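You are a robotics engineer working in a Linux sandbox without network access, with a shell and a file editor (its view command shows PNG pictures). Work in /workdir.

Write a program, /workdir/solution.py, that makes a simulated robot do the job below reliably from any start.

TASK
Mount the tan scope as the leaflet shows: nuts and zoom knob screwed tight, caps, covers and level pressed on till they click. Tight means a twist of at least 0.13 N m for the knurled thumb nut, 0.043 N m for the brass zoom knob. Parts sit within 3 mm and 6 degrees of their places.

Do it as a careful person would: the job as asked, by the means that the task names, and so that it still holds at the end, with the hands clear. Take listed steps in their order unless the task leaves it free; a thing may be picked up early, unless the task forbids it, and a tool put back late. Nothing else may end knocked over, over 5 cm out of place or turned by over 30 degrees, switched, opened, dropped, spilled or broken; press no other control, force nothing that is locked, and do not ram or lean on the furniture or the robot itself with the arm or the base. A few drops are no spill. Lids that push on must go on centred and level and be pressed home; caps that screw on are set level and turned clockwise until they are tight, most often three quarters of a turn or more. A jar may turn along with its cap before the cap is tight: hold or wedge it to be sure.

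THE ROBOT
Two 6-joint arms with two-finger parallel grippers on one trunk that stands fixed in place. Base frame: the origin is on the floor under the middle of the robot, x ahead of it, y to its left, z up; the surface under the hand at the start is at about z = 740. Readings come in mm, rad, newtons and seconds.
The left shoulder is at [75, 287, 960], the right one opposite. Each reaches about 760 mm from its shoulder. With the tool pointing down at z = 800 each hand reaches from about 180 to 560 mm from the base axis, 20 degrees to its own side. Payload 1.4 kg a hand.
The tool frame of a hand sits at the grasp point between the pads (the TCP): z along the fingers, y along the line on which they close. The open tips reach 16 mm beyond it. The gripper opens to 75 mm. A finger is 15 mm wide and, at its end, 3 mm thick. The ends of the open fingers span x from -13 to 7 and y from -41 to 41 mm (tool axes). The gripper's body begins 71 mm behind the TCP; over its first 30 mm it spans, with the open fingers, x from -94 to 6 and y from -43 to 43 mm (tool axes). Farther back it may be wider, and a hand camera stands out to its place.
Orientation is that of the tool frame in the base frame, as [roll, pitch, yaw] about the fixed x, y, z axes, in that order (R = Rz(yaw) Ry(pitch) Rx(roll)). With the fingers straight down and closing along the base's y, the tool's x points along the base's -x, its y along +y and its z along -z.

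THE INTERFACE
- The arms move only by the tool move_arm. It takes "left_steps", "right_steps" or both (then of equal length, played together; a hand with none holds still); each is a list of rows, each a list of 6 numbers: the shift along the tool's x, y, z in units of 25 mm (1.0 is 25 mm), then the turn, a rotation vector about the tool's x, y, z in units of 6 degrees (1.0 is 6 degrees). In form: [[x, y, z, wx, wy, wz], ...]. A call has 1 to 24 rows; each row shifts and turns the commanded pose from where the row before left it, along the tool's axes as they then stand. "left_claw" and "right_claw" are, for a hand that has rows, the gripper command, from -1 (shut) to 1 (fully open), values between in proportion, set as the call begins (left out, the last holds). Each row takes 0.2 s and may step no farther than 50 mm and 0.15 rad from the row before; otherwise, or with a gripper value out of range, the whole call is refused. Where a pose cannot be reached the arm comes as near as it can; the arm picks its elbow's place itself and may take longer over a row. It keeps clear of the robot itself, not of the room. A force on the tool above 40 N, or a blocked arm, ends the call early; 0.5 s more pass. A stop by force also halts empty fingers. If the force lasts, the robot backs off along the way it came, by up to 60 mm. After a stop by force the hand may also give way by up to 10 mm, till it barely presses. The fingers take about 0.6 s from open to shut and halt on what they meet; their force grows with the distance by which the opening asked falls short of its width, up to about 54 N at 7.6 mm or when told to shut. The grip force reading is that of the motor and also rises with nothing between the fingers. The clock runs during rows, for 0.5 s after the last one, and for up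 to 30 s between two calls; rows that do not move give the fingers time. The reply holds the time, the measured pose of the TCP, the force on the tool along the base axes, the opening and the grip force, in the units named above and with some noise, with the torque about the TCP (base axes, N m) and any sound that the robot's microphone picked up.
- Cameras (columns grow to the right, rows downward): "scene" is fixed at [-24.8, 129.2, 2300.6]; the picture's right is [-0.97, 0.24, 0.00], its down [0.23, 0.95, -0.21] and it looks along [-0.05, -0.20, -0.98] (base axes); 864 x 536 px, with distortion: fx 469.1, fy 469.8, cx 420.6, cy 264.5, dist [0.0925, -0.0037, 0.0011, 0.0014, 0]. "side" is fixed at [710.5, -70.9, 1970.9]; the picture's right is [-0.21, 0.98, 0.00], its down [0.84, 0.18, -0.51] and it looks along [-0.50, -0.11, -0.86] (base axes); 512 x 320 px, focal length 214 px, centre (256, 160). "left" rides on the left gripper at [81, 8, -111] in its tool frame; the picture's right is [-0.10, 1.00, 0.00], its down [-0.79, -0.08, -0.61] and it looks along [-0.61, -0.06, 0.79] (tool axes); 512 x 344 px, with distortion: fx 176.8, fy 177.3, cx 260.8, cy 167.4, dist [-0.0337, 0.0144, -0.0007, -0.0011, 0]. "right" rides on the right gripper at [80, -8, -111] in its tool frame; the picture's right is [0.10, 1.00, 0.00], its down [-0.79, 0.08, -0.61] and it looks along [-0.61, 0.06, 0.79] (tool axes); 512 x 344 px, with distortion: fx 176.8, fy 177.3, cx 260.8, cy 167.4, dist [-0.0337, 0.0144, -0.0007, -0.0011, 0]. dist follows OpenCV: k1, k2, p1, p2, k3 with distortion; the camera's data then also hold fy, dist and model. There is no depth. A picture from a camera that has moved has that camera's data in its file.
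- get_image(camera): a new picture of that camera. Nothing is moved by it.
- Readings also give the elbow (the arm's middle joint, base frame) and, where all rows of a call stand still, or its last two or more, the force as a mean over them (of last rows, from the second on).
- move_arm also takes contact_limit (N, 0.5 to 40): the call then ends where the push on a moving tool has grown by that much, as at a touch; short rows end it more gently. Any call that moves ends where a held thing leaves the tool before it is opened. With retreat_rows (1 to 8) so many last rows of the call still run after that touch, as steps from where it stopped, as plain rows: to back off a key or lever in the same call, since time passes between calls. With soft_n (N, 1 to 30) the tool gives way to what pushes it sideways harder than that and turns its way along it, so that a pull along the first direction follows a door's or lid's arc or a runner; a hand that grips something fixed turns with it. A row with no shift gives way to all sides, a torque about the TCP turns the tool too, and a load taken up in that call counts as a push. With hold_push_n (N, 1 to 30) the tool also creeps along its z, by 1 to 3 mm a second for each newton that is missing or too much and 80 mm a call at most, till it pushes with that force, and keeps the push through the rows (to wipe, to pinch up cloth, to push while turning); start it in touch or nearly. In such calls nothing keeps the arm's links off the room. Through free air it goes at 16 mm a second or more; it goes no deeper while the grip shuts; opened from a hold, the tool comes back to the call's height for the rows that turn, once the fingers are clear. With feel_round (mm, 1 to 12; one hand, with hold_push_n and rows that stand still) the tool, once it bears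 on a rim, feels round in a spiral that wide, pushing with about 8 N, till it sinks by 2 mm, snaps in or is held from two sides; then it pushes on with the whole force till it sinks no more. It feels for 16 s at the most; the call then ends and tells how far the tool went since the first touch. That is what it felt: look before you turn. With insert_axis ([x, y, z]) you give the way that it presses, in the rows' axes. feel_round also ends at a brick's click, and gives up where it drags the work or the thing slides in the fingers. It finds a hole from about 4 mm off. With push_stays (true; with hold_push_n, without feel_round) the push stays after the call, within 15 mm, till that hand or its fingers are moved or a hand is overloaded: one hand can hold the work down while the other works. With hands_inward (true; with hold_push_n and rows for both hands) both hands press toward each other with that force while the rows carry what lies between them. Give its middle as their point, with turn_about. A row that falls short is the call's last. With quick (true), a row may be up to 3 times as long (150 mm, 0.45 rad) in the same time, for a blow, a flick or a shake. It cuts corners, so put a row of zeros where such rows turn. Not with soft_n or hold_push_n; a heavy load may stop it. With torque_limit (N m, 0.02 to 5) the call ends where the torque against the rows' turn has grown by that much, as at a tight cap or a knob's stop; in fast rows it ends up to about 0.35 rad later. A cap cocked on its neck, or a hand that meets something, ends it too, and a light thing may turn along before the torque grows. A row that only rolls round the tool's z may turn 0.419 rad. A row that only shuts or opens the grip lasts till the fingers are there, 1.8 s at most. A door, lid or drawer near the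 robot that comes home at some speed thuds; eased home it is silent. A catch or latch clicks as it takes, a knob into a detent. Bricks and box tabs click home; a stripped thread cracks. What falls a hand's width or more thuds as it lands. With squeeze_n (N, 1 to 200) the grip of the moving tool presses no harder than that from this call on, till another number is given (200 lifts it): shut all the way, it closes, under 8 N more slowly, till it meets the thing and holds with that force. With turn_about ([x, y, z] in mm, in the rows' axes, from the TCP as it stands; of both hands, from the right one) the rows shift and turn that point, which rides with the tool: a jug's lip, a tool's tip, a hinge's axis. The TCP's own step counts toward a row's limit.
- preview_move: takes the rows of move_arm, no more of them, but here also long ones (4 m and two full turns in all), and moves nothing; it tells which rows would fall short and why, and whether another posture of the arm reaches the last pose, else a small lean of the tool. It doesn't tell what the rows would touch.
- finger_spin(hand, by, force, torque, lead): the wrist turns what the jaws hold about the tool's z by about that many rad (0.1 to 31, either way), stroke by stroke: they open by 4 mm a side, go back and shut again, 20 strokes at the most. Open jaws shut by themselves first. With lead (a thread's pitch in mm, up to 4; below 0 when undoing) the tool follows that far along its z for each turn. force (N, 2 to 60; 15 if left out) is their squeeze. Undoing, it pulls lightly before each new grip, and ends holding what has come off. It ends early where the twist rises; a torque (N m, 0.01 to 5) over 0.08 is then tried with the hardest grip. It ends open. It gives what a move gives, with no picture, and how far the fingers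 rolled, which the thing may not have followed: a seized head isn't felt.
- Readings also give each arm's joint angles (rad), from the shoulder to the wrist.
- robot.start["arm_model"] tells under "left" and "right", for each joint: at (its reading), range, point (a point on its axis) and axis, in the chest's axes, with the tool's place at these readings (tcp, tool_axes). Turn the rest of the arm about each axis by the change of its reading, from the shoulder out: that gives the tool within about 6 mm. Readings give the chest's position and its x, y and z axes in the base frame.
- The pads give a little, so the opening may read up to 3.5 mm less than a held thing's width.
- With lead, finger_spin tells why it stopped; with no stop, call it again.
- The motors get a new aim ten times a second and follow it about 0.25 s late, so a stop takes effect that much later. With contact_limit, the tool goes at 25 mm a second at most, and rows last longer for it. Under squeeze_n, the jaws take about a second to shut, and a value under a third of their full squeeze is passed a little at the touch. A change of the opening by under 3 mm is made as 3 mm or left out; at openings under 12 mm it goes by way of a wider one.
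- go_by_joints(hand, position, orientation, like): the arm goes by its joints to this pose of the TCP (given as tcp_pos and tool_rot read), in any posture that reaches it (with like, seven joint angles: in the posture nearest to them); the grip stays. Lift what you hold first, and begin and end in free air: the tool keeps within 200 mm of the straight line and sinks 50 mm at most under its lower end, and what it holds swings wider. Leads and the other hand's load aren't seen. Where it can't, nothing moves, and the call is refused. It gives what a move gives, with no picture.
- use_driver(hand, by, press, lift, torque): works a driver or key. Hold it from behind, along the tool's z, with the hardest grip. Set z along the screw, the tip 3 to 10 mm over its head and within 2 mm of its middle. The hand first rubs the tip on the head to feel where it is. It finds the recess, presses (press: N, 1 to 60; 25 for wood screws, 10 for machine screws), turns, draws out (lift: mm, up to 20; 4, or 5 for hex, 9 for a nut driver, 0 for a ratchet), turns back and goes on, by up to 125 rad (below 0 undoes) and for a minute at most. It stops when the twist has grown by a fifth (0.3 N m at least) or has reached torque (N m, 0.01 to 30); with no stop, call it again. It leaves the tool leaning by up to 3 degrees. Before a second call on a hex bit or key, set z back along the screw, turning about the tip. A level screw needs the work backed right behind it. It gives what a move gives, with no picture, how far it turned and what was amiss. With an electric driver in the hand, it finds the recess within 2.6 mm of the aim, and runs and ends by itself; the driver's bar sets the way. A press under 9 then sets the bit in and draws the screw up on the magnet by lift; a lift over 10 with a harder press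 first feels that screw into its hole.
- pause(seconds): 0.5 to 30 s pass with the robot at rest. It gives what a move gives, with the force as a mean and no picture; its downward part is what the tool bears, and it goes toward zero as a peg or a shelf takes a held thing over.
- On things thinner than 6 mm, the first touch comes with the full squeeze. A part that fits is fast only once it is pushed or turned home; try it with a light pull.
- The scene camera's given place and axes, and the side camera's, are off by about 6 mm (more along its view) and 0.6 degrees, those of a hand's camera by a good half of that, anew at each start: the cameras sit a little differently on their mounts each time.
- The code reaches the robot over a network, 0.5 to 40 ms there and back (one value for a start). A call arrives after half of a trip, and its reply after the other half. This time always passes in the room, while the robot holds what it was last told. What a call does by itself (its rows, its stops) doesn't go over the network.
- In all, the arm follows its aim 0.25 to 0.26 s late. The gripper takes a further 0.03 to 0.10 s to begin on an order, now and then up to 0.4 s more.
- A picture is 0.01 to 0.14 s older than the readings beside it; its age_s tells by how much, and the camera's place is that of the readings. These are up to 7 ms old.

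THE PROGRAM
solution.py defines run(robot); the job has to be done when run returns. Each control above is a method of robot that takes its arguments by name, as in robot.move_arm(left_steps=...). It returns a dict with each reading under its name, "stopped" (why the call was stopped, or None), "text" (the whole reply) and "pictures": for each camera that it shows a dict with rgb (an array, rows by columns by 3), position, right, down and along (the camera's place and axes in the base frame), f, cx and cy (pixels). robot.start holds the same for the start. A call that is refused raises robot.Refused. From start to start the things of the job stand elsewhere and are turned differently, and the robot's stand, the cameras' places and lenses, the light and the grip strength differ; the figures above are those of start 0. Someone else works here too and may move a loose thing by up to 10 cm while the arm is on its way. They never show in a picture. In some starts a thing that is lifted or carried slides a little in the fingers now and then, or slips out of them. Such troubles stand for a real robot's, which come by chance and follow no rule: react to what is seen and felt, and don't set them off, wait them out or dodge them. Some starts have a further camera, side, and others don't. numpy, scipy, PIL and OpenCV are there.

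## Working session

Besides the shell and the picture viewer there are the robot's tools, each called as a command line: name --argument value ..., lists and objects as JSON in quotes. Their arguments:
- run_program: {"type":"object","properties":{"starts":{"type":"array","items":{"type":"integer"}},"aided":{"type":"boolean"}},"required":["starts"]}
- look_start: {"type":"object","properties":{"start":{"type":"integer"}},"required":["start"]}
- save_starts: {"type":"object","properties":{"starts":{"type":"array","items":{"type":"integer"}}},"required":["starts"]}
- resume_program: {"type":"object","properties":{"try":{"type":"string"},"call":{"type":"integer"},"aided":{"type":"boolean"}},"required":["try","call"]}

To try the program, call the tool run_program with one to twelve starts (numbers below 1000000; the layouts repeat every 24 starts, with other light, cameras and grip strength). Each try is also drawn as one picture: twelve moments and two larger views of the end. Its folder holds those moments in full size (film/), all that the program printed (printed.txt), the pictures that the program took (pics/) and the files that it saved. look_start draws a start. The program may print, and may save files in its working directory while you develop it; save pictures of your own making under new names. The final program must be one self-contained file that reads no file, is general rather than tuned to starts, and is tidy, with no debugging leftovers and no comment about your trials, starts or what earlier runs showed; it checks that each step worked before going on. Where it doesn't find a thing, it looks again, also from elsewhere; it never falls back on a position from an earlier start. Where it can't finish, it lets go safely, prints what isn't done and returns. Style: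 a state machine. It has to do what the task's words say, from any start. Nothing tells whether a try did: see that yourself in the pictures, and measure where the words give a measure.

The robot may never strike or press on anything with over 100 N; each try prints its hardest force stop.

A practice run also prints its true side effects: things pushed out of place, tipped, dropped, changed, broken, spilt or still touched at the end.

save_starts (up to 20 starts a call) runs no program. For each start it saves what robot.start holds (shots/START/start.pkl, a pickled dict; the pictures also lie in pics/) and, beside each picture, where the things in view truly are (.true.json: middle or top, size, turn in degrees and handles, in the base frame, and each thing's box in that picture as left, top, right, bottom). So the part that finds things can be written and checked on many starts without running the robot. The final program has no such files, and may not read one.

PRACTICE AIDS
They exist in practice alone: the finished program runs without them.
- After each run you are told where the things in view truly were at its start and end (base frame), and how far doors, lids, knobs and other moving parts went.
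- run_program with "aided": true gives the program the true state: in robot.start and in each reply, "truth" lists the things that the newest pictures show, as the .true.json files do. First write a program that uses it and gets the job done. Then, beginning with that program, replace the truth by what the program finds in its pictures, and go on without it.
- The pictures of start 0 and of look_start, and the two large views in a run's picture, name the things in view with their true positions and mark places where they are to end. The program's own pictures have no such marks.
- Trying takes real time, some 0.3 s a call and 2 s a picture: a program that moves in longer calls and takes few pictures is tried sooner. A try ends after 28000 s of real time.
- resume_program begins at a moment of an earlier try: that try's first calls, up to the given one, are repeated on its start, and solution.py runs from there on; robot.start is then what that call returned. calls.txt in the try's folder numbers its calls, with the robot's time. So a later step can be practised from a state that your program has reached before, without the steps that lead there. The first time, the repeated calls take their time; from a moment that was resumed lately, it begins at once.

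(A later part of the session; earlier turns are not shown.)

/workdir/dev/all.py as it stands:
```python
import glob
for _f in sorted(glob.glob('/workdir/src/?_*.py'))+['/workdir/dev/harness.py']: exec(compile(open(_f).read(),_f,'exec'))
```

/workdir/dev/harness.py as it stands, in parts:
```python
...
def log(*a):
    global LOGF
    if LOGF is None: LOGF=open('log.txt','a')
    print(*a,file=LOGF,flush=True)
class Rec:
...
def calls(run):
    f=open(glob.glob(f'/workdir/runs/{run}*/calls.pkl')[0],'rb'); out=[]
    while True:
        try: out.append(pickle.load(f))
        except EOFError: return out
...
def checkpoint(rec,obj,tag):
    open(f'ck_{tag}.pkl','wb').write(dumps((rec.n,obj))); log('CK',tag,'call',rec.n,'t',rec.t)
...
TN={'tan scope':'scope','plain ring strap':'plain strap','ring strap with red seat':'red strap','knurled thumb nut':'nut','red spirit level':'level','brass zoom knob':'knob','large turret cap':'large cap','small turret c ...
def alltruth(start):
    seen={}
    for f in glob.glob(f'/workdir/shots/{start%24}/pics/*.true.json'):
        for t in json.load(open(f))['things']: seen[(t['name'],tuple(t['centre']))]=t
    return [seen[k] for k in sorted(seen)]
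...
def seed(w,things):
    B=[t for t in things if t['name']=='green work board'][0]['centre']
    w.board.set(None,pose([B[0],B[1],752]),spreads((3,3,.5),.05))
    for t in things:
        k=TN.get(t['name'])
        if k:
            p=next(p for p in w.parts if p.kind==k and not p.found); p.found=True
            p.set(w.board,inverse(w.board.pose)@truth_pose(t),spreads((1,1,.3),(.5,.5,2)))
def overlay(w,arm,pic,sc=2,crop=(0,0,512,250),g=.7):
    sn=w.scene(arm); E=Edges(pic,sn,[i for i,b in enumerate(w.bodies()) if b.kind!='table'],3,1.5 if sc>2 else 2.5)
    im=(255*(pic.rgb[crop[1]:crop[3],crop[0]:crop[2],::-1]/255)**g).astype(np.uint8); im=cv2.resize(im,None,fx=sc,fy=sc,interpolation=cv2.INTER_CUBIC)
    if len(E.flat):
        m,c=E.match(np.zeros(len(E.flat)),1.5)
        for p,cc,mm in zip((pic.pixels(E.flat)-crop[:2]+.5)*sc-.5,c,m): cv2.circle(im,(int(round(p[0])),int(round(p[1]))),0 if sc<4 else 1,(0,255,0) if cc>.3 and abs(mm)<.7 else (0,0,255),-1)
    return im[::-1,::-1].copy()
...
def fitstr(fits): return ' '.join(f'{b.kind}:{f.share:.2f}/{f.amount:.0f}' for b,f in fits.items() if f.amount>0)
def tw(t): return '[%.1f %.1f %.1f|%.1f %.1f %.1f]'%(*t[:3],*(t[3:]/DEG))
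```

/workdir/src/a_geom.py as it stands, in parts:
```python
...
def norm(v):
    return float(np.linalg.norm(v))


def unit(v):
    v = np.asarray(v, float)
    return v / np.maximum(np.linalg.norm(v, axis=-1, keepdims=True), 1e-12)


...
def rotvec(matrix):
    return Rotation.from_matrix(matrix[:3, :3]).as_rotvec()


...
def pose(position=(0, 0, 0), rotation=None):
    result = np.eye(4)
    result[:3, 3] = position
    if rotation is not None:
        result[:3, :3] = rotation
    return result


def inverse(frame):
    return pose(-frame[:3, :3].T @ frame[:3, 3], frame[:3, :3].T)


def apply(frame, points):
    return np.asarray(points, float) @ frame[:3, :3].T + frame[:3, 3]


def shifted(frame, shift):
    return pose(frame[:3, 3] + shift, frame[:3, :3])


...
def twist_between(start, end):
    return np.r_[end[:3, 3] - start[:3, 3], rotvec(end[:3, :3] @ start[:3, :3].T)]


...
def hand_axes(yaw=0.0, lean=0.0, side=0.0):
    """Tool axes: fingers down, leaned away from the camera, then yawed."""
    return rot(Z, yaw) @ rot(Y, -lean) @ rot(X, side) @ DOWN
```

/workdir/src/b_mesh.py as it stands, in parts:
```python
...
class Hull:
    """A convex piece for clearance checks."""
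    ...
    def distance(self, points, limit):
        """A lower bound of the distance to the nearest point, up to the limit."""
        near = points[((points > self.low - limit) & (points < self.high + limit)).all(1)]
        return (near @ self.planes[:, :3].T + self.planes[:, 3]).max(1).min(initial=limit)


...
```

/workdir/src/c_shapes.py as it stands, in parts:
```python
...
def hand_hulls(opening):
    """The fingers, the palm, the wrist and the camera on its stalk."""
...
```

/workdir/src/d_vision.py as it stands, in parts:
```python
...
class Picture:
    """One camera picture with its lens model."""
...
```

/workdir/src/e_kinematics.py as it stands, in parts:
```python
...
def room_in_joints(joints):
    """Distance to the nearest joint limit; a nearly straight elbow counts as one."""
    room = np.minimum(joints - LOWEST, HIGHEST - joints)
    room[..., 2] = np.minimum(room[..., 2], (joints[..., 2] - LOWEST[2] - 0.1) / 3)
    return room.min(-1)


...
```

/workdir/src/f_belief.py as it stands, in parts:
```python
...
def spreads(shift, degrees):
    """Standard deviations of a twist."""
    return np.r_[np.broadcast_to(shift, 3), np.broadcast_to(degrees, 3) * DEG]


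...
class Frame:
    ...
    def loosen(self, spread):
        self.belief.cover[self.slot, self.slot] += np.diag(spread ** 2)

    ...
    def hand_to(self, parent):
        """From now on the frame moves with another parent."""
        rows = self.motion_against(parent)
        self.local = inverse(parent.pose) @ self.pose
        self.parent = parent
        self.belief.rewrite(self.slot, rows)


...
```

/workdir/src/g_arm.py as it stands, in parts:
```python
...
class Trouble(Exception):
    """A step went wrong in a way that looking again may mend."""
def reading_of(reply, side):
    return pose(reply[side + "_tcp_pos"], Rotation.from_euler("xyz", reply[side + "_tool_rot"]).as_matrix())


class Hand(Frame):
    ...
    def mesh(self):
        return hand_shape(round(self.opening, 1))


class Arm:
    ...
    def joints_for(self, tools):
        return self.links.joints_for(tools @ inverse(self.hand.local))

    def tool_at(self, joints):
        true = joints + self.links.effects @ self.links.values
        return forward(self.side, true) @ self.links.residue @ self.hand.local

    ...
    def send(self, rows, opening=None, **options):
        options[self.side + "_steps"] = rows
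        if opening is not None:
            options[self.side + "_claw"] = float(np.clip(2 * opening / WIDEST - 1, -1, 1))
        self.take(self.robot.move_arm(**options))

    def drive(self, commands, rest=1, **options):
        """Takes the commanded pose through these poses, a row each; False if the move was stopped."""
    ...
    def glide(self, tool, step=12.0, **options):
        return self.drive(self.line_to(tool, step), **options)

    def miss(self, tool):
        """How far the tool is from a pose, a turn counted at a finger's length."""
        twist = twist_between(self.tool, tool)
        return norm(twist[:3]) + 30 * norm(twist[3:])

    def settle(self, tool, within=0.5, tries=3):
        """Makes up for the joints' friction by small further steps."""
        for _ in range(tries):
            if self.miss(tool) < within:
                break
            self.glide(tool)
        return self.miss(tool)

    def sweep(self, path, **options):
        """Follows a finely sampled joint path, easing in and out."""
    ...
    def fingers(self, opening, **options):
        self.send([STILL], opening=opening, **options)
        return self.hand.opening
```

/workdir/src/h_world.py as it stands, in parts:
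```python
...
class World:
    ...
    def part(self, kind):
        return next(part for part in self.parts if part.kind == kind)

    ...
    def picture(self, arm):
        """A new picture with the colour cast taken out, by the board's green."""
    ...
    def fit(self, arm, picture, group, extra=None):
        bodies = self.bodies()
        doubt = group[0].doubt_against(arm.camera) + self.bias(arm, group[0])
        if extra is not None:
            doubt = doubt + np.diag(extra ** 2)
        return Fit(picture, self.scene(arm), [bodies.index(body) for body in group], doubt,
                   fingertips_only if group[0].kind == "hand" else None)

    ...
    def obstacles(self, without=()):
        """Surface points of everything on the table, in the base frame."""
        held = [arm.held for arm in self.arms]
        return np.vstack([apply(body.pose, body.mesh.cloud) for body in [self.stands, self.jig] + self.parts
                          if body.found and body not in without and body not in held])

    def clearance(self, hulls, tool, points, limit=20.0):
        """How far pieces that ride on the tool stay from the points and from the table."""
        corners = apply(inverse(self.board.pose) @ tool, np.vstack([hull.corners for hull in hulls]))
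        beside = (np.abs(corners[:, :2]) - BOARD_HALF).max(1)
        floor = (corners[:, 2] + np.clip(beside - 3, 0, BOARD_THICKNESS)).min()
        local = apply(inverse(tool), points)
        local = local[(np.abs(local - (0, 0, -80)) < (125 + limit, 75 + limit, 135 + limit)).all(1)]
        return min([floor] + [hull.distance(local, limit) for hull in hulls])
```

```bash
cd /workdir; grep -l -i leaflet -r shots/0 shots/1 runs/004_start0 runs/005_start7 2>/dev/null | head; python3 -c "
import json
d=json.load(open('/workdir/shots/1/pics/000_side.true.json')); print(d.keys())
"; ls runs/005_start7; head -c 1500 runs/005_start7/calls.txt; python3 - <<'EOF'
import json,glob
for s in range(24):
    for f in glob.glob(f'/workdir/shots/{s}/pics/*.true.json'):
        d=json.load(open(f))
        for k in d:
            if k not in('time_s','things'): print(s,k,str(d[k])[:300])
EOF
```

```text
runs/005_start7/solution.py
runs/005_start7/log.pkl
dict_keys(['time_s', 'things'])
calls.txt
film
film.png
log.pkl
pics
printed.txt
solution.py
1 3.1 s move_arm
2 4.6 s move_arm
3 7.7 s move_arm
4 8.4 s move_arm
5 8.4 s get_image
6 10.0 s move_arm
7 10.7 s move_arm
8 10.7 s get_image
9 12.1 s move_arm
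10 12.8 s move_arm
11 12.8 s get_image
12 14.3 s move_arm
13 15.0 s move_arm
14 15.0 s get_image
15 17.3 s move_arm
16 19.7 s move_arm
17 20.4 s move_arm
18 20.4 s get_image
19 21.5 s move_arm
20 22.2 s move_arm
21 22.2 s get_image
22 23.5 s move_arm
23 24.2 s move_arm
24 24.2 s get_image
25 25.1 s move_arm
26 25.9 s move_arm
27 25.9 s get_image
28 28.6 s move_arm
29 29.3 s move_arm
30 29.3 s get_image
31 30.8 s move_arm
32 31.5 s move_arm
33 31.5 s get_image
34 32.6 s move_arm
35 33.3 s move_arm
36 33.3 s get_image
37 36.6 s move_arm
38 38.0 s move_arm
39 38.7 s move_arm
40 38.7 s get_image
41 40.0 s move_arm
42 40.7 s move_arm
43 40.7 s get_image
44 41.9 s move_arm
45 42.5 s move_arm
46 42.6 s get_image
47 43.9 s move_arm
48 44.6 s move_arm
49 44.6 s get_image
50 46.1 s move_arm
51 46.8 s move_arm
52 46.8 s get_image
53 48.9 s move_arm
54 49.6 s move_arm
55 49.6 s get_image
56 51.5 s move_arm
57 52.2 s move_arm
58 52.2 s get_image
59 53.7 s move_arm
60 54.4 s move_arm
61 54.4 s get_image
62 56.7 s move_arm
63 57.4 s move_arm
64 57.4 s get_image
65 60.7 s move_arm
66 64.0 s move_arm
67 64.7 s move_arm
68 64.7 s get_image
69 66.0 s move_arm
70 66.7 s move_arm
71 66.7 s get_image
72 68.6 s move_arm
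73 69.3 s move_arm
74 69.3 s get_image
75 70.7 s move_arm
76 71.4 s move_arm
77 71.4 s get_image
78 74.7 s move_arm
79 75.4 
```

```bash
cd /workdir; python3 - <<'EOF'
import json,glob,numpy as np
S={'tan scope':None,'plain ring strap':'P','ring strap with red seat':'R','knurled thumb nut':'n','red spirit level':'L','large turret cap':'C'}
for s in range(24):
    seen={}
    for f in glob.glob(f'/workdir/shots/{s}/pics/*.true.json'):
        for t in json.load(open(f))['things']: seen[(t['name'],tuple(t['centre']))]=t
    T=[seen[k] for k in sorted(seen)]
    c=[t['centre'] for t in T if t['name']=='green work board'][0]
    print(s,int(c[0]),int(c[1]),' '.join('%s(%d,%d,%d%s)'%(S[t['name']],t['centre'][0]-c[0],t['centre'][1]-c[1],t['centre'][2]-752,'' if t['tilt']==(90 if S[t['name']]=='n' else 0) else ' t%d'%t['tilt']) for t in T if S.get(t['name'])), set(t['name'] for t in T if t['name'] not in S and 'cover' not in t['name'] and t['name'] not in('brass zoom knob','small turret cap','scope mount jig','green work board')) or '')
EOF
```

```text
0 430 -80 n(72,-413,10) n(82,-70,10) n(116,-399,10) n(121,-135,10) C(-104,127,10) P(157,-93,6 t13) L(153,-413,9) R(13,-145,13) 
1 430 -80 n(-143,-145,10) n(-95,-347,10) n(-73,20,10) n(144,-126,10) C(-113,299,10) P(123,-4,10) L(13,-187,9) R(61,-174,13) 
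2 430 -30 n(-128,29,10) n(-88,-113,10) n(-65,-347,10) n(59,-248,10) C(30,378,10) P(-23,-236,10) L(10,-400,9) R(142,-8,13) 
3 430 70 n(-139,-111,10) n(-101,-322,10) n(38,-259,10) n(160,-158,10) C(-137,24,10) P(160,-61,6 t13) L(46,-393,9) R(74,-162,13) 
4 430 -30 n(-164,8,3 t109) n(-73,-23,10) n(38,-184,10) n(123,-141,10) C(13,263,10) P(41,-300,10) L(175,-329,-4 t90) R(-64,-363,13) {'brass rod guide'}
5 430 -30 n(61,-296,10) n(62,-352,10) n(99,-453,-2) n(134,-345,10) C(9,206,10) P(128,-163,10) L(-119,-349,9) R(-131,-234,13) 
6 430 -130 n(-111,-87,10) n(-36,-236,10) n(47,-399,10) n(48,-227,10) C(127,15,10) P(129,-125,10) L(-123,-357,9) R(-121,-13,13) 
7 380 -80 n(-130,-106,10) n(-106,-330,10) n(-59,-399,10) n(69,-421,10) C(-111,254,10) P(83,-84,10) L(145,-41,9) R(-132,-239,13) {'scope leaflet'}
8 380 70 n(-2,-417,10) n(58,-418,10) n(67,-367,10) n(156,4,10) C(-153,-3,10) P(-135,-253,10) L(-84,-333,9) R(92,-131,13) 
9 380 -30 n(-122,-323,10) n(-93,-119,10) n(-78,-1,10) n(118,-71,10) C(-141,198,10) P(179,-442,-2 t90) L(22,-244,9) R(-104,-258,13) 
10 380 -130 n(-136,-262,10) n(106,-146,10) n(131,-50,10) n(134,-268,10) C(-106,69,10) P(-138,-53,10) L(149,-208,9) R(129,15,13) {'scope leaflet'}
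11 430 -80 n(-180,-29,-2) n(-163,-208,3 t110) n(-128,-72,10) n(111,34,10) C(84,-40,10) P(-34,-289,10) L(-102,-234,9) R(130,-323,13) 
12 430 20 n(-138,-61,10) n(-135,-360,10) n(25,-159,10) n(32,-275,10) C(18,302,10) P(-19,-156,10) L(127,-103,9) R(-44,-328,13) 
13 430 70 n(-114,-356,10) n(-89,-311,10) n(149,-146,10) n(151,-241,10) C(-17,421,10) P(-129,-98,10) L(103,-44,9) R(21,-322,13) 
14 380 -130 n(-153,20,10) n(79,-443,-2) n(113,-103,10) n(173,71,-2) C(-147,124,10) P(128,-172,10) L(141,-342,9) R(-152,-315,13) {'scope leaflet'}
15 430 -130 n(-138,-163,10) n(48,-405,10) n(136,-408,10) n(172,-172,-2) C(-179,15,5 t90) P(-83,-440,-2) L(173,-97,-4 t90) R(-173,-74,1) 
16 430 -80 n(-122,-325,10) n(-119,92,10) n(-82,-117,10) n(30,-309,10) C(-5,270,10) P(133,-115,10) L(88,-233,9) R(107,-17,13) 
17 480 -30 n(-121,-61,10) n(-116,-296,10) n(-109,-235,10) n(11,-181,10) C(34,151,10) P(111,-404,10) L(54,-263,9) R(-115,-397,13) 
18 430 -80 n(-134,-289,10) n(-84,-53,10) n(41,-354,10) n(86,-315,10) C(-121,301,10) P(130,-208,10) L(-10,-209,9) R(181,-70,-2 t90) {'scope leaflet'}
19 430 20 n(-156,-4,10) n(-32,-409,10) n(67,-163,10) n(221,-213,-2) C(-131,333,10) P(-32,-269,10) L(141,-383,9) R(87,-329,13) 
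20 430 -30 n(-138,-234,10) n(-73,-337,10) n(111,-125,10) n(153,-216,10) C(-73,454,5 t90) P(109,34,10) L(34,-349,9) R(56,-283,13) {'brass rod guide'}
21 480 20 n(-101,-96,10) n(-64,-384,10) n(-25,-332,10) n(126,-415,10) C(-2,311,10) P(-132,-273,10) L(-120,-222,9) R(110,-313,13) 
22 430 70 n(-141,-259,10) n(-73,-75,10) n(134,-163,10) n(147,-379,10) C(168,165,5 t27) P(124,-97,10) L(32,-215,9) R(149,-307,10 t13) 
23 430 -80 n(-131,-192,10) n(23,-187,10) n(111,-88,10) n(113,-410,10) C(-111,-13,10) P(96,7,10) L(-148,-288,9) R(67,-315,13) 
```

```bash
cd /workdir; python3 - <<'EOF'
s=open('src/h_world.py').read()
i=s.index('    def clearance(')
s=s[:i].rstrip('\n')+'\n\n\n'
s+='''class Clearance:
    """Measures how far the hand stays from what stands on the table now."""

    def __init__(self, world, without=()):
        self.points = world.obstacles(without)
        self.to_board = inverse(world.board.pose)

    def of(self, hulls, tool, limit=25.0):
        corners = apply(self.to_board @ tool, np.vstack([hull.corners for hull in hulls]))
        beside = (np.abs(corners[:, :2]) - BOARD_HALF).max(1)
        floor = (corners[:, 2] + np.clip(beside - 3, 0, BOARD_THICKNESS)).min()
        near = self.points[np.abs(self.points[:, 1] - tool[1, 3]) < 260]
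        local = apply(inverse(tool), near)
        local = local[(np.abs(local - (0, 0, -80)) < (125 + limit, 175 + limit, 135 + limit)).all(1)]
        return min([floor] + [hull.distance(local, limit) for hull in hulls])

    def of_hand(self, opening, tool):
        """The fingertips' clearance; the rest of the hand needs more, so its clearance counts less."""
        hulls = hand_hulls(round(opening))
        return min(self.of(hulls[4:6], tool, 10), self.of(hulls[:4], tool, 15) / 1.5, self.of(hulls[6:], tool) / 2.5)

    def overhang(self, tool):
        """How far the hand reaches out over the board's far side and ends, where other things may stand."""
        corners = apply(self.to_board @ tool, np.vstack([hull.corners for hull in hand_hulls(40)]))
        far = corners[:, 0] - 0.3 * corners[:, 2] - BOARD_HALF[0]
        ends = np.abs(corners[:, 1]) - 0.5 * corners[:, 2] - BOARD_HALF[1]
        return max(far.max(), ends.max(), 0.0)


'''
open('src/h_world.py','w').write(s)
EOF
cat > src/i_plan.py <<'EOF'
# ---------------------------------------------------------------------------
# Planning: routes through free air, and grips that suit both ends of a move
# ---------------------------------------------------------------------------

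def joint_path(corners):
    """A finely sampled path along joint-space corners, with the corners rounded."""
    path = [corners[0]]
    for start, end in zip(corners, corners[1:]):
        count = math.ceil(np.abs(end - start) @ (500, 450, 350, 250, 150, 100) / 25)
        path += [start + (end - start) * k / count for k in range(1, count + 1)]
    path = np.array(path)
    for _ in range(3):
        path[1:-1] = (path[:-2] + 2 * path[1:-1] + path[2:]) / 4
    return path


def route(world, arm, goal, opening):
    """The lowest joint path to a tool pose that keeps the hand and its load clear."""
    hulls = list(hand_hulls(round(opening)))
    if arm.held:
        hulls.append(Hull(apply(arm.held.local, arm.held.mesh.vertices)))
    corners = np.vstack([hull.corners for hull in hulls])
    clearance = Clearance(world)
    ends = [(arm.links.joints, arm.tool), (arm.joints_for(goal), goal)]
    gaps = [clearance.of(hulls, tool) for _, tool in ends]

    def raised(joints, tool, height):
        lift = height - apply(clearance.to_board @ tool, corners)[:, 2].min()
        return np.clip(arm.joints_for(shifted(tool, Z * lift)), LOWEST + 0.04, HIGHEST - 0.04) if lift > 0 else joints

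    def lack(joints):
        tool = arm.tool_at(joints)
        need = min([18] + [gap - 2 + 0.15 * norm(tool[:3, 3] - end[:3, 3]) for gap, (_, end) in zip(gaps, ends)])
        return need - clearance.of(hulls, tool)

    for height in (-50, 60, 100, 130, 160, 200):
        path = joint_path([ends[0][0], raised(*ends[0], height), raised(*ends[1], height), ends[1][0]])
        if all(lack(joints) <= 0 for joints in path[1:-1]):
            return path
    raise Trouble("no free way for the %s hand" % arm.side)


class Grip:
    """A tool pose in a part's frame, with the part's width between the pads."""

    def __init__(self, point, closing, approach, width, cost=0.0, depth=9.0):
        axes = np.array([np.cross(closing, approach), closing, approach]).T
        self.local = pose(np.asarray(point) - axes @ (-1, 0, depth), axes)
        self.width, self.cost = width, cost


def leaned_grips(point, closing, approach, width, leans, cost=0.0, lean_cost=0.02, depth=9.0):
    """Grips leaned about the closing line, with the camera on either side."""
    return [Grip(point, sign * closing, rot(closing, lean) @ approach, width, cost + lean_cost * abs(lean), depth)
            for lean in leans for sign in (1, -1)]


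def spins(count):
    return np.array([pose(rotation=rot(Z, 360 * k / count)) for k in range(count)])


class Stance:
    """One way for an arm to be at a part: the part's frame there, and what it costs."""

    def __init__(self, frame, cost):
        self.frame, self.cost = frame, cost


class Site:
    """Equally good frames of a part at one place, and the way in along which the hand comes."""

    def __init__(self, world, frames, way_in, without=(), extra_cost=None):
        self.frames, self.way_in, self.extra_cost = np.array(frames), way_in, extra_cost
        self.clearance = Clearance(world, without)

    def estimates(self, arm, grip):
        """A lower bound of each frame's cost, by reach alone."""
        tools = self.frames @ grip.local
        before = tools.copy()
        before[:, :3, 3] -= self.way_in(self.frames, tools)
        room = np.minimum(room_in_joints(arm.joints_for(tools)), room_in_joints(arm.joints_for(before)))
        costs = np.where(room > 0.03, 0.12 / np.maximum(room, 0.03), np.inf)
        return costs + self.extra_cost(self.frames, tools) if self.extra_cost else costs

    def best(self, estimates, grip, opening, bound):
        """The cheapest stance that is clear of everything, if it costs less than the bound."""
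        best = None
        for index in np.argsort(estimates):
            if estimates[index] >= bound:
                break
            frame = self.frames[index]
            tool = frame @ grip.local
            gap = self.clearance.of_hand(opening, tool)
            if gap > 1:
                gap = min(gap, self.clearance.of_hand(opening, shifted(tool, -self.way_in(frame, tool))))
            if gap > 1:
                cost = estimates[index] + max(10 / gap - 1.5, 0) + self.clearance.overhang(tool) / 25
                if cost < bound:
                    best, bound = Stance(frame, cost), cost
        return best


class Plan:
    def __init__(self, arm, grip, stances):
        self.arm, self.grip, self.stances = arm, grip, stances
        self.cost = grip.cost + sum(stance.cost for stance in stances)


def choose(arms, grips, sites, bound=30.0):
    """The cheapest arm and grip with a stance at each site, or None."""
    options = []
    for arm, grip in itertools.product(arms, grips):
        estimates = [site.estimates(arm, grip) for site in sites]
        options.append((grip.cost + sum(costs.min() for costs in estimates), arm, grip, estimates))
    best = None
    for least, arm, grip, estimates in sorted(options, key=lambda option: option[0]):
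        stances = []
        for site, costs in zip(sites, estimates):
            stance = least < bound and site.best(costs, grip, opening_for(grip.width), bound - least + costs.min())
            if not stance:
                break
            stances.append(stance)
            least += stance.cost - costs.min()
        else:
            best = Plan(arm, grip, stances)
            bound = best.cost
    return best


def opening_for(width):
    return min(width + 13, WIDEST)


EOF
cat > dev/mk.sh <<'EOF'
#!/bin/bash
# mk.sh experiment.py : build solution.py from src + harness + experiment
cd /workdir; cat src/?_*.py dev/harness.py "$@" > solution.py; python3 -c "import ast;ast.parse(open('/workdir/solution.py').read())"
EOF
chmod +x dev/mk.sh
cat > dev/xlib.py <<'EOF'
# experiment helpers
def fingers_way(frames,tools): return 30*tools[...,:3,2]
def seat_way(d): return lambda frames,tools: -d*frames[...,:3,2]
def level_cost(frames,tools): return 8*np.abs(tools[:,2,1])
GRIPS={
 'scope':leaned_grips((-6,0,0),X,-Z,48.4,range(-40,41,10)),
 'plain strap':leaned_grips((0,0,17.5),Y,-Z,19.6,range(-40,41,10),depth=8),
 'red strap':leaned_grips((0,0,22),Y,-Z,19.6,range(-40,41,10)),
 'nut':leaned_grips((0,0,8.7),Y,-Z,20.4,range(40,91,5),lean_cost=0),
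 'knob':leaned_grips((0,0,9),Y,-Z,14,range(0,41,10)),
 'large cap':leaned_grips((0,0,2),Y,-Z,33.8,range(0,41,10)),
 'small cap':leaned_grips((0,0,3),Y,-Z,28,range(30,91,5),lean_cost=0),
 'big cover':leaned_grips((0,0,0),Y,-Z,58,range(40,131,10),lean_cost=0),
 'small cover':leaned_grips((0,0,0),Y,-Z,47.2,range(40,131,10),lean_cost=0),
 'level':leaned_grips((0,0,15),Y,-Z,15.2,range(-40,41,10),depth=10.5),
}
NSPIN={'scope':1,'plain strap':2,'red strap':2,'level':2}
def SP(k): return spins(NSPIN.get(k,36))
def levelled(T):
    z=T[:3,2]
    if abs(z[2])>.9: return T
    y=unit(np.cross(Z,z)); return pose(T[:3,3],np.array([np.cross(y,z),y,z]).T)
def look(w,a,tag=''):
    T0=inverse(w.board.pose)@a.tool; pic=w.picture(a); f=w.look(a,pic); n=a.robot.n
    log('look',n,tag,a.side,tw(twist_between(T0,inverse(w.board.pose)@a.tool)),fitstr(f))
    cv2.imwrite(f'ov_{n:04d}.png',overlay(w,a,pic,3,(106,10,406,210))); return f
def travel(w,a,T,opening=None):
    path=route(w,a,T,max(opening or 0,a.hand.opening))
    if len(path)>1:
        ok=a.sweep(path,opening=opening)
        if not ok: log('STOP travel',a.stopped)
def st(a,tag=''): log(tag,a.side,'call',a.robot.n,'t',a.robot.t,'rd-cmd',tw(twist_between(a.command,a.links.reading)),'F',a.force,'T',a.torque,'w',a.hand.opening,'stop',a.stopped,[l for l in a.text.split('\n') if 'sound' in l or 'click' in l or 'note' in l])
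def park(w,a):
    s=1 if a.side=='left' else -1
    travel(w,a,pose((270,s*400,1010),hand_axes(s*20,10)))
def servo(w,a,goal,tag='',n=3,tol=.7):
    for i in range(n):
        m=a.settle(goal()); f=look(w,a,tag); log('  servo miss %.2f -> %.2f'%(m,a.miss(goal())))
        if a.miss(goal())<tol: break
    a.settle(goal()); return f
def respin(part,frame):
    part.local=part.local@pose(rotation=rot(Z,rotvec(inverse(part.pose)@frame)[2]/DEG))
def pick(w,part,plan,squeeze=None):
    a,g=plan.arm,plan.grip; respin(part,plan.stances[0].frame)
    back=lambda d:part.pose@g.local@pose((0,0,-d))
    travel(w,a,back(30),opening_for(g.width)); st(a,'pre')
    servo(w,a,lambda:back(30),'pre',2,2)
    a.glide(back(0),8); st(a,'down'); servo(w,a,lambda:back(0),'at',1)
    a.fingers(0,**({'squeeze_n':squeeze} if squeeze else {})); a.send([STILL]); st(a,'shut')
    part.hand_to(a.hand); a.held=part; part.loosen(spreads(.7,2))
    a.glide(shifted(a.tool,Z*35),8); st(a,'lift')
    L0=part.local.copy(); look(w,a,'held'); log('inhand',tw(twist_between(L0,part.local)),'vs plan',tw(twist_between(inverse(g.local),part.local)))
def chk(w,part):
    c=apply(inverse(w.board.pose)@part.pose,part.mesh.centre); B=[t['centre'] for t in w.arms[0].robot.truth if t['name']=='green work board']
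    if B: w.B=B[0]
    ts=[t for t in w.arms[0].robot.truth if TN.get(t['name'])==part.kind]
    ts.sort(key=lambda t:norm(np.array(t['centre'])-[w.B[0],w.B[1],752]-c))
    log('chk',part.kind,'belief',c,'truth',[(np.array(t['centre'])-[w.B[0],w.B[1],752],t['yaw'],t['tilt']) for t in ts[:1]])
def mkplan(w,part,seat,d=20,arms=None,grips=None,cost=None):
    k=part.kind; part.local=levelled(part.local); t=time.time()
    sites=[Site(w,part.pose@SP(k),fingers_way,[part],level_cost),Site(w,seat@SP(k),seat_way(d),[part],cost)]
    p=choose(arms or w.arms,grips or GRIPS[k],sites)
    if p: log('plan',k,p.arm.side,'cost %.1f'%p.cost,[round(s.cost,1) for s in p.stances],'%.1fs'%(time.time()-t),*[(s.frame@p.grip.local)[:3,[0,2]].T.ravel() for s in p.stances])
    else: log('no plan',k)
    return p
def release(w,part,a,parent,opening):
    a.fingers(opening); st(a,'open'); part.hand_to(parent); a.held=None; a.links.load=0
def begin(robot):
    rec=Rec(robot); w=World(rec); st0=int(os.getcwd().split('start')[-1]); seed(w,alltruth(st0)); w.B=w.board.pose[:3,3].copy()
    for a in w.arms:
        s=1 if a.side=='left' else -1
        travel(w,a,w.board.pose@pose((-70,s*170,200),hand_axes(0,-5))); 
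        if s<0 or 1: flipnuts(w,a)
        look(w,a,'over'); park(w,a)
    return rec,w
def flipnuts(w,a):
    pic=w.picture(a); w.look(a,pic)
    for p in w.parts:
        if p.kind=='nut':
            f0=w.fit(a,pic,[p],spreads(1,3)); p.local=p.local@pose(rotation=rot(X,180)); f1=w.fit(a,pic,[p],spreads(1,3))
            if f0.share>=f1.share or f0.amount<15: p.local=p.local@pose(rotation=rot(X,180))
            log('nut',p.local[:3,3],f0.share,f1.share,f0.amount)
EOF
cat > dev/x1.py <<'EOF'
def run(robot):
    rec,w=begin(robot); checkpoint(rec,w,'a')
    p=w.part('scope'); seat=lambda:w.jig.pose@pose((0,0,AXIS_HEIGHT))
    plan=mkplan(w,p,seat(),25); a=plan.arm
    pick(w,p,plan); chk(w,p); a.links.load=.4
    goal=lambda d:seat()@pose((0,0,d))@inverse(p.local)
    a.glide(shifted(a.tool,Z*30)); travel(w,a,goal(30)); st(a,'hover')
    servo(w,a,lambda:goal(30),'hover'); chk(w,p)
    a.glide(goal(6),8); servo(w,a,lambda:goal(6),'near'); chk(w,p); st(a)
    for d in (3,1,0,-1,-2,-3):
        a.glide(goal(6)@pose()if 0 else shifted(a.tool,-Z*1.6)); st(a,'d'); log('  h',(inverse(seat())@p.pose)[:3,3])
    look(w,a,'down'); chk(w,p)
    release(w,p,a,w.jig,62); a.glide(a.tool@pose((0,0,-45))); p.loosen(spreads(1,2)); look(w,a,'after'); chk(w,p); log(tw(twist_between(pose(),p.local)))
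    checkpoint(rec,w,'scope')
    # small steps
    T=a.tool
    for ax in (Y,X):
      for d in (1,1,1,-1,-1,-1,-1,1):
        r0=a.links.reading; a.drive([shifted(a.command,ax*d)]); log('step',ax*d,tw(twist_between(r0,a.links.reading)),a.links.lag[0]); look(w,a,'step')
EOF
dev/mk.sh dev/xlib.py dev/x1.py
```

```text
(no output)
```

run_program --starts '[1]' --aided true

```text
start 1: the program ran to its end; ended at 85 s after 98 calls; force stops 0; side effects: none; picture: runs/009_start1/film.png
truly, at the start (base frame, mm): tan scope middle [540.0, 135.0, 789.0], turned -90.0 degrees; plain ring strap middle [553.0, -84.0, 762.0], turned -178.0 degrees; ring strap with red seat middle [491.0, -254.0, 765.0], turned 4.0 degrees; knurled thumb nut middle [357.0, -60.0, 762.0], turned 103.0 degrees; knurled thumb nut middle [287.0, -225.0, 762.0], turned -31.0 degrees; knurled thumb nut middle [335.0, -427.0, 762.0], turned 100.0 degrees; knurled thumb nut middle [574.0, -206.0, 762.0], turned 53.0 degrees; red spirit level middle [443.0, -267.0, 761.0], turned -73.0 degrees; brass zoom knob middle [410.0, -450.0, 776.0], turned -90.0 degrees; large turret cap middle [317.0, 219.0, 762.0], turned 180.0 degrees; small turret cap middle [360.0, 201.0, 766.0], turned -90.0 degrees; big lens cover middle [356.0, -244.0, 781.0], turned 0.0 degrees; small lens cover middle [371.0, 284.0, 775.0], turned 0.0 degrees; scope mount jig middle [430.0, -80.0, 789.0], turned -90.0 degrees; green work board middle [430.0, -80.0, 761.0], turned -90.0 degrees
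truly, at the end (base frame, mm): tan scope middle [430.0, -82.0, 815.0], turned -90.0 degrees; plain ring strap middle [553.0, -84.0, 762.0], turned -178.0 degrees; ring strap with red seat middle [491.0, -254.0, 765.0], turned 4.0 degrees; knurled thumb nut middle [357.0, -60.0, 762.0], turned 103.0 degrees; knurled thumb nut middle [287.0, -225.0, 762.0], turned -31.0 degrees; knurled thumb nut middle [335.0, -427.0, 762.0], turned 100.0 degrees; knurled thumb nut middle [574.0, -206.0, 762.0], turned 53.0 degrees; red spirit level middle [443.0, -267.0, 761.0], turned -73.0 degrees; brass zoom knob middle [410.0, -450.0, 776.0], turned -90.0 degrees; large turret cap middle [317.0, 219.0, 762.0], turned -180.0 degrees; small turret cap middle [360.0, 201.0, 766.0], turned -90.0 degrees; big lens cover middle [356.0, -244.0, 781.0], turned 0.0 degrees; small lens cover middle [371.0, 284.0, 775.0], turned 0.0 degrees; scope mount jig middle [430.0, -80.0, 789.0], turned -90.0 degrees; green work board middle [430.0, -80.0, 761.0], turned -90.0 degrees; scope leaflet middle [730.0, -107.0, 873.0], turned -90.0 degrees
```

```bash
cd /workdir; cut -c1-220 runs/009_start1/log.txt
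```

```text
nut [-143.13 -145.68   10.35] 0.5298596698578631 0.20815052249392163 42.85
nut [ -95.  -347.    10.3] 0.0 0.0 0.0
nut [-73.19  20.21  10.29] 0.31871370238156643 0.5866377874266553 32.3
nut [ 145.35 -125.87   10.4 ] 0.5644573433820436 0.6463124833054736 19.25
look 3 over left [-0.4 0.3 -0.1|-0.0 -0.2 0.0] jig:0.70/248 board:0.72/156 stands:0.62/25 scope:0.47/104 red strap:0.70/64 nut:0.53/43 nut:0.59/36 nut:0.59/20 large cap:0.88/48 small cap:0.82/31 big cover:0.81/78 small c
nut [-143.67 -145.44   10.38] 0.5975836676016659 0.23483683585659568 42.5
nut [ -95.48 -346.73   10.29] 0.3402887342752574 0.5667319619396589 32.9
nut [-73.84  19.89  10.33] 0.5377261169481854 0.268912699469112 32.67
nut [ 144.4  -125.5    10.29] 0.7379950065634218 0.3707912216583128 20.27
look 7 over right [-0.3 0.3 -0.1|-0.0 0.0 -0.0] jig:0.75/251 board:0.83/197 stands:0.77/34 scope:0.54/151 red strap:0.73/66 nut:0.60/43 nut:0.53/37 nut:0.58/32 nut:0.74/20 knob:0.86/22 small cap:0.69/9 big cover:0.87/57 
CK a call 8 t 10.8
plan scope left cost 1.7 [np.float64(0.6), np.float64(0.5)] 0.0s [ 0.01  0.86 -0.5   0.01 -0.5  -0.86] [ 0.    0.87 -0.5   0.   -0.5  -0.87]
pre left call 9 t 15.4 rd-cmd [0.6 -2.3 0.6|0.1 -0.0 0.2] F [ 0.7 -1.   0.6] T [-0.02 -0.03  0.  ] w 60.9 stop None []
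look 13 pre left [-1.1 4.9 -1.9|0.1 -0.5 0.2] jig:0.41/54 board:0.86/41 scope:0.54/272 red strap:0.68/19 nut:0.53/10 nut:0.63/12 small cap:0.64/76 level:0.56/10 hand:0.83/75
  servo miss 2.22 -> 5.12
look 16 pre left [-0.4 -0.2 0.4|-0.1 0.1 0.0] jig:0.58/43 board:0.84/41 scope:0.54/275 red strap:0.70/19 nut:0.52/12 nut:0.67/10 small cap:0.66/72 level:0.47/12 hand:0.83/74
  servo miss 0.50 -> 0.83
down left call 20 t 24.9 rd-cmd [0.4 0.8 0.3|-0.4 -0.3 -0.1] F [-0.8  0.   1. ] T [ 0.02 -0.01 -0.01] w 60.9 stop None []
look 24 at left [-0.3 0.9 -0.4|-0.1 0.2 0.1] jig:0.52/29 board:0.75/46 scope:0.39/314 nut:0.40/7 small cap:0.63/13 hand:0.80/79
  servo miss 1.05 -> 2.06
shut left call 29 t 32.8 rd-cmd [2.3 0.7 -0.3|0.1 -0.2 0.1] F [-2.5 -0.3  0. ] T [-0.02  0.03 -0.02] w 49.9 stop None []
lift left call 30 t 34.5 rd-cmd [-3.3 2.9 -6.5|1.1 1.3 0.1] F [ 0.1 -0.5 -6.2] T [-0.01  0.09 -0.03] w 49.9 stop None []
look 31 held left [-0.7 0.7 -0.3|0.3 -0.1 0.0] jig:0.48/51 board:0.91/37 scope:0.42/321 nut:0.58/20 small cap:0.64/64 level:0.59/7
inhand [0.0 0.6 0.1|-0.2 0.0 0.1] vs plan [-0.8 -0.1 -0.4|-0.1 -0.2 0.1]
chk scope belief [102.89 219.52  65.99] truth [(array([104., 219.,  65.]), -90.0, 2)]
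hover left call 33 t 38.9 rd-cmd [-3.1 6.7 -5.9|1.8 0.9 0.2] F [ 2.7 -2.1 -3.7] T [ 0.06  0.07 -0.06] w 49.9 stop None []
look 37 hover left [-1.6 -0.3 1.3|0.1 -0.2 0.0] jig:0.72/81 board:0.95/45 scope:0.39/299 red strap:0.79/18 plain strap:0.70/119 nut:0.68/24 nut:0.22/10 nut:0.53/43 nut:0.70/31 big cover:0.67/8
  servo miss 1.48 -> 3.70
look 41 hover left [-0.5 -0.4 0.8|-0.1 -0.0 0.0] jig:0.73/75 board:0.89/43 scope:0.38/300 red strap:0.76/17 plain strap:0.71/119 nut:0.69/26 nut:0.28/9 nut:0.45/44 nut:0.69/31 big cover:0.65/12
  servo miss 0.89 -> 1.62
look 45 hover left [-1.0 -0.3 -0.4|-0.1 0.2 -0.1] jig:0.75/94 board:0.94/45 scope:0.38/291 red strap:0.74/16 plain strap:0.70/121 nut:0.74/23 nut:0.42/10 nut:0.53/46 nut:0.68/31
  servo miss 2.03 -> 2.79
chk scope belief [-2.63  0.35 94.09] truth [(array([-1.,  0., 93.]), -90.0, 1)]
look 53 near left [-0.8 -0.1 -0.4|-0.0 0.1 -0.0] jig:0.77/167 board:0.93/48 scope:0.39/303 red strap:0.74/7 plain strap:0.73/120 nut:0.66/24 nut:0.30/9 nut:0.55/47 nut:0.59/31 big cover:0.80/7
  servo miss 1.18 -> 0.60
chk scope belief [-3.17  0.54 69.12] truth [(array([-1.,  0., 68.]), -90.0, 1)]
 left call 56 t 58.2 rd-cmd [-0.9 -1.1 1.1|-0.1 0.1 0.4] F [ 2.9 -3.1 -6. ] T [ 0.12  0.07 -0.03] w 49.9 stop None []
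d left call 57 t 59.1 rd-cmd [-1.1 -1.5 2.1|-0.1 -0.0 0.4] F [ 2.3 -1.  -5.3] T [ 0.08  0.12 -0.05] w 49.9 stop None []
  h [-0.59 -0.49  5.14]
d left call 58 t 60.1 rd-cmd [-0.8 -1.2 3.4|-0.1 0.0 0.4] F [-1.5  1.2 -4.7] T [0.06 0.03 0.01] w 49.9 stop None []
  h [-0.23 -0.2   4.85]
d left call 59 t 61.0 rd-cmd [-1.0 -1.9 4.2|-0.2 -0.1 0.3] F [-0.6  0.7 -5.3] T [0.12 0.07 0.04] w 49.9 stop None []
  h [-0.45 -0.92  4.08]
d left call 60 t 61.9 rd-cmd [-0.1 -2.0 3.4|-0.2 -0.2 0.3] F [-0.6  0.5 -3.8] T [ 0.1   0.05 -0.04] w 49.9 stop None []
  h [-0.17 -1.87  1.71]
d left call 61 t 62.8 rd-cmd [-0.4 -2.6 4.0|-0.3 -0.3 0.1] F [-3.3  3.2 -5.6] T [0.08 0.03 0.03] w 49.9 stop None []
  h [ 0.33 -1.74  0.85]
d left call 62 t 63.8 rd-cmd [-0.2 -2.7 4.9|-0.3 -0.2 0.3] F [-3.6  3.3 -0.9] T [ 0.25  0.02 -0.06] w 49.9 stop None []
  h [ 0.69 -1.83  0.13]
look 63 down left [-0.3 -0.3 1.0|-0.1 -0.0 0.1] jig:0.80/189 board:0.90/49 scope:0.40/305 plain strap:0.72/127 nut:0.65/25 nut:0.09/8 nut:0.46/45 nut:0.57/31
chk scope belief [-2.17 -1.51 64.59] truth [(array([ 0., -2., 64.]), -90.0, 1)]
open left call 64 t 65.0 rd-cmd [2.9 -7.1 7.6|-1.4 -0.7 0.1] F [ 4.9 -3.6 -1. ] T [0.1  0.   0.05] w 61.8 stop None []
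look 66 after left [-0.8 -0.4 -0.7|0.1 0.2 -0.0] jig:0.69/190 board:0.94/47 scope:0.56/260 red strap:0.55/20 plain strap:0.75/103 nut:0.71/23 nut:0.27/10 nut:0.47/46 nut:0.72/27 big cover:0.78/20 hand:0.73/72
chk scope belief [-1.88 -2.54 64.77] truth [(array([ 0., -2., 63.]), -90.0, 0)]
[0.7 -3.2 61.3|-0.1 -0.0 0.3]
CK scope call 66 t 66.5
step [0. 1. 0.] [0.4 0.6 0.6|0.0 -0.1 0.0] 1.0
look 68 step left [-0.7 -0.1 -0.2|-0.0 0.1 -0.0] jig:0.80/176 board:0.91/48 scope:0.57/259 red strap:0.55/20 plain strap:0.75/104 nut:0.72/24 nut:0.31/10 nut:0.46/46 nut:0.72/27 big cover:0.78/22 hand:0.73/71
step [0. 1. 0.] [0.5 2.3 -0.2|0.1 0.1 -0.0] 1.0
look 70 step left [-0.8 -0.2 0.1|-0.0 0.0 0.0] jig:0.78/176 board:0.91/47 scope:0.57/263 red strap:0.59/18 plain strap:0.74/105 nut:0.69/21 nut:0.36/8 nut:0.42/47 nut:0.70/28 big cover:0.79/21 hand:0.74/72
step [0. 1. 0.] [0.9 1.6 -0.2|0.0 -0.0 -0.0] 1.0
look 72 step left [-0.6 -0.2 0.2|-0.0 0.1 0.0] jig:0.79/174 board:0.93/47 scope:0.57/255 red strap:0.59/18 plain strap:0.75/101 nut:0.71/21 nut:0.38/9 nut:0.44/47 nut:0.70/27 big cover:0.78/21 hand:0.74/71
step [-0. -1. -0.] [1.1 -0.7 0.7|-0.1 -0.2 -0.1] 0.26400477725694815
look 74 step left [-0.9 -0.6 0.5|-0.0 0.0 -0.0] jig:0.80/170 board:0.93/47 scope:0.57/254 red strap:0.68/21 plain strap:0.76/103 nut:0.72/22 nut:0.39/10 nut:0.48/47 nut:0.70/27 big cover:0.78/21 hand:0.73/74
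step [-0. -1. -0.] [1.6 -0.4 0.3|-0.0 -0.1 -0.0] 0.26400477725694815
look 76 step left [-0.7 -0.4 0.3|-0.1 0.1 -0.0] jig:0.81/172 board:0.93/47 scope:0.56/256 red strap:0.73/25 plain strap:0.75/104 nut:0.73/21 nut:0.37/10 nut:0.45/46 nut:0.67/28 big cover:0.75/22 hand:0.71/74
step [-0. -1. -0.] [-0.5 -0.9 -0.2|0.0 -0.1 -0.1] -0.9455118720023518
look 78 step left [-0.6 -0.3 0.2|-0.1 0.1 -0.0] jig:0.81/169 board:0.94/47 scope:0.57/255 red strap:0.72/26 plain strap:0.75/104 nut:0.71/21 nut:0.37/10 nut:0.41/46 nut:0.67/28 big cover:0.76/22 hand:0.72/73
step [-0. -1. -0.] [1.2 -0.6 -0.2|-0.1 -0.1 -0.0] -0.9455118720023518
look 80 step left [-0.5 -0.2 0.0|0.0 0.0 0.0] jig:0.80/177 board:0.94/47 scope:0.57/259 red strap:0.71/30 plain strap:0.76/105 nut:0.70/22 nut:0.33/10 nut:0.49/46 nut:0.70/28 big cover:0.77/21 hand:0.70/76
step [0. 1. 0.] [0.5 1.1 -0.4|0.1 -0.1 0.1] -0.5570487632614538
look 82 step left [-0.6 -0.3 0.1|-0.1 0.1 -0.0] jig:0.81/172 board:0.94/47 scope:0.58/254 red strap:0.76/26 plain strap:0.75/102 nut:0.67/21 nut:0.30/9 nut:0.44/45 nut:0.71/27 big cover:0.76/21 hand:0.71/76
step [1. 0. 0.] [1.8 0.4 -0.1|-0.1 -0.1 0.0] 0.22725320727126463
look 84 step left [-0.5 -0.1 0.5|0.0 0.1 0.1] jig:0.79/174 board:0.92/47 scope:0.58/260 red strap:0.73/28 plain strap:0.76/106 nut:0.68/22 nut:0.40/10 nut:0.47/44 nut:0.68/28 big cover:0.79/21 hand:0.72/73
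step [1. 0. 0.] [1.2 -0.1 0.0|-0.0 -0.1 -0.0] 0.22725320727126463
look 86 step left [-0.6 -0.4 0.3|-0.0 0.1 0.1] jig:0.79/176 board:0.95/47 scope:0.59/264 red strap:0.73/31 plain strap:0.75/104 nut:0.68/22 nut:0.40/10 nut:0.50/45 nut:0.66/28 big cover:0.76/21 hand:0.70/75
step [1. 0. 0.] [1.8 0.2 0.1|0.1 -0.0 0.0] 0.22725320727126463
look 88 step left [-1.0 -0.6 0.3|-0.1 0.1 -0.0] jig:0.78/176 board:0.92/48 scope:0.58/259 red strap:0.68/34 plain strap:0.77/105 nut:0.70/22 nut:0.41/10 nut:0.50/45 nut:0.68/28 big cover:0.80/20 hand:0.71/74
step [-1. -0. -0.] [-0.5 0.5 -1.1|0.1 0.1 -0.1] 0.22725320727126463
look 90 step left [-0.6 0.0 -0.2|0.0 0.0 0.1] jig:0.79/177 board:0.95/47 scope:0.58/258 red strap:0.76/30 plain strap:0.76/104 nut:0.70/22 nut:0.43/10 nut:0.47/45 nut:0.72/29 big cover:0.75/20 hand:0.72/75
step [-1. -0. -0.] [-1.2 0.7 -1.3|0.1 0.0 -0.0] -0.54808824596305
look 92 step left [-0.7 -0.2 0.0|0.0 0.1 -0.1] jig:0.80/173 board:0.95/47 scope:0.57/260 red strap:0.73/26 plain strap:0.74/103 nut:0.68/21 nut:0.38/8 nut:0.46/46 nut:0.67/28 big cover:0.76/20 hand:0.73/74
step [-1. -0. -0.] [0.5 -0.2 0.6|-0.0 -0.2 0.1] -0.9394930523978209
look 94 step left [-0.7 -0.3 0.1|-0.0 0.1 -0.1] jig:0.80/173 board:0.94/47 scope:0.57/261 red strap:0.76/28 plain strap:0.74/103 nut:0.66/21 nut:0.31/8 nut:0.46/46 nut:0.70/28 big cover:0.78/21 hand:0.73/74
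step [-1. -0. -0.] [-0.3 0.6 -0.7|0.0 -0.0 0.1] -0.9394930523978209
look 96 step left [-0.6 -0.2 0.2|-0.0 0.1 -0.1] jig:0.80/174 board:0.95/47 scope:0.56/258 red strap:0.68/21 plain strap:0.76/100 nut:0.71/21 nut:0.27/8 nut:0.44/48 nut:0.71/27 big cover:0.77/21 hand:0.74/73
step [1. 0. 0.] [1.7 0.6 0.2|0.0 -0.2 0.1] -0.5441052495047699
look 98 step left [-0.8 -0.6 0.4|-0.1 0.1 -0.0] jig:0.80/173 board:0.94/47 scope:0.57/259 red strap:0.75/26 plain strap:0.75/102 nut:0.65/21 nut:0.35/8 nut:0.49/46 nut:0.75/27 big cover:0.77/21 hand:0.72/75
```

```bash
cd /workdir; export OMP_NUM_THREADS=1; cat > dev/ov.py <<'EOF'
import sys,glob,cv2,numpy as np
run=glob.glob('/workdir/runs/'+sys.argv[1]+'*')[0]; cols=int(sys.argv[2]); sc=float(sys.argv[3])
ims=[]
for i in sys.argv[4:]:
    im=cv2.imread(f'{run}/ov_{int(i):04d}.png'); im=cv2.resize(im,None,fx=sc,fy=sc,interpolation=cv2.INTER_AREA); cv2.putText(im,i,(3,16),0,.6,(0,255,255),1); ims.append(im)
while len(ims)%cols: ims.append(ims[0]*0)
cv2.imwrite('/tmp/m.png',np.vstack([np.hstack(ims[i:i+cols]) for i in range(0,len(ims),cols)]))
EOF
python3 dev/ov.py 009 2 1 16 24 53 66
cat > dev/t2.py <<'EOF'
exec(open('/workdir/dev/all.py').read())
C=calls('009'); last=C[0][3]
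for n,name,kw,d in C:
    if name=='move_arm': last=d
    for s in ('left',):
        if s in d.get('pictures',{}) and n<30:
            M=inverse(reading_of(last,s))@Picture(d['pictures'][s]).given; print(n,M[:3,3],rotvec(M)/DEG,d['pictures'][s]['position'],d['pictures'][s]['along'],d['pictures'][s]['age_s'])
print(C[29][3]['text'])
EOF
python3 dev/t2.py
```

```text
0 [  80.56    8.19 -111.69] [-28.42 -31.33  91.72] [ 211.   171.4 1135. ] [ 0.61 -0.06 -0.79] 0.045
2 [  80.51    8.18 -111.58] [-28.31 -31.28  91.77] [ 288.4   97.5 1075.4] [ 0.55 -0.07 -0.83] 0.032
3 [  80.5     8.09 -111.48] [-28.34 -31.29  91.75] [ 288.4   97.4 1075.3] [ 0.55 -0.07 -0.83] 0.027
13 [  80.46    7.59 -111.45] [-28.47 -31.41  91.62] [547.2 286.1 870. ] [-0.09 -0.93 -0.35] 0.02
16 [  80.55    7.78 -111.57] [-28.45 -31.46  91.59] [548.  281.6 871. ] [-0.09 -0.93 -0.35] 0.016
24 [  80.17    7.81 -111.66] [-28.35 -31.37  91.61] [548.2 270.5 844.6] [-0.08 -0.93 -0.35] 0.024
time_s: 32.8
left_tcp_pos: [537.2, 141.3, 792.2]
left_tool_rot: [-3.124, 0.546, 1.552]
left_contact_force: [-2.5, -0.3, 0.0]
left_mean force: [-3.06, 0.67, -0.27]
left_torque: [-0.02, 0.03, -0.02]
left_gripper_width: 49.9
left_gripper_force: 57.8
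left_joint angles: [0.225, 1.009, 0.0, 1.082, 0.946, 1.033, -1.34]
left_elbow: [297.1, 246.1, 1100.9]
right_tcp_pos: [271.0, -400.8, 1006.3]
right_tool_rot: [3.122, 0.176, 2.785]
right_contact_force: [0.2, -0.1, -0.2]
right_mean force: [0.28, 0.08, 0.26]
right_torque: [-0.03, 0.0, 0.0]
right_gripper_width: 75.1
right_gripper_force: 0.1
right_joint angles: [-0.454, -0.134, 0.0, 1.831, 1.271, 1.534, -0.098]
right_elbow: [46.1, -293.0, 1222.1]
left joints allow a turn about the tool's z of: [0.698, -3.491]
chest position: [0.0, -0.1, 960.0]
chest axes: [[1.0, 0.0, 0.0], [0.0, 1.0, 0.0], [0.0, 0.0, 1.0]]
```

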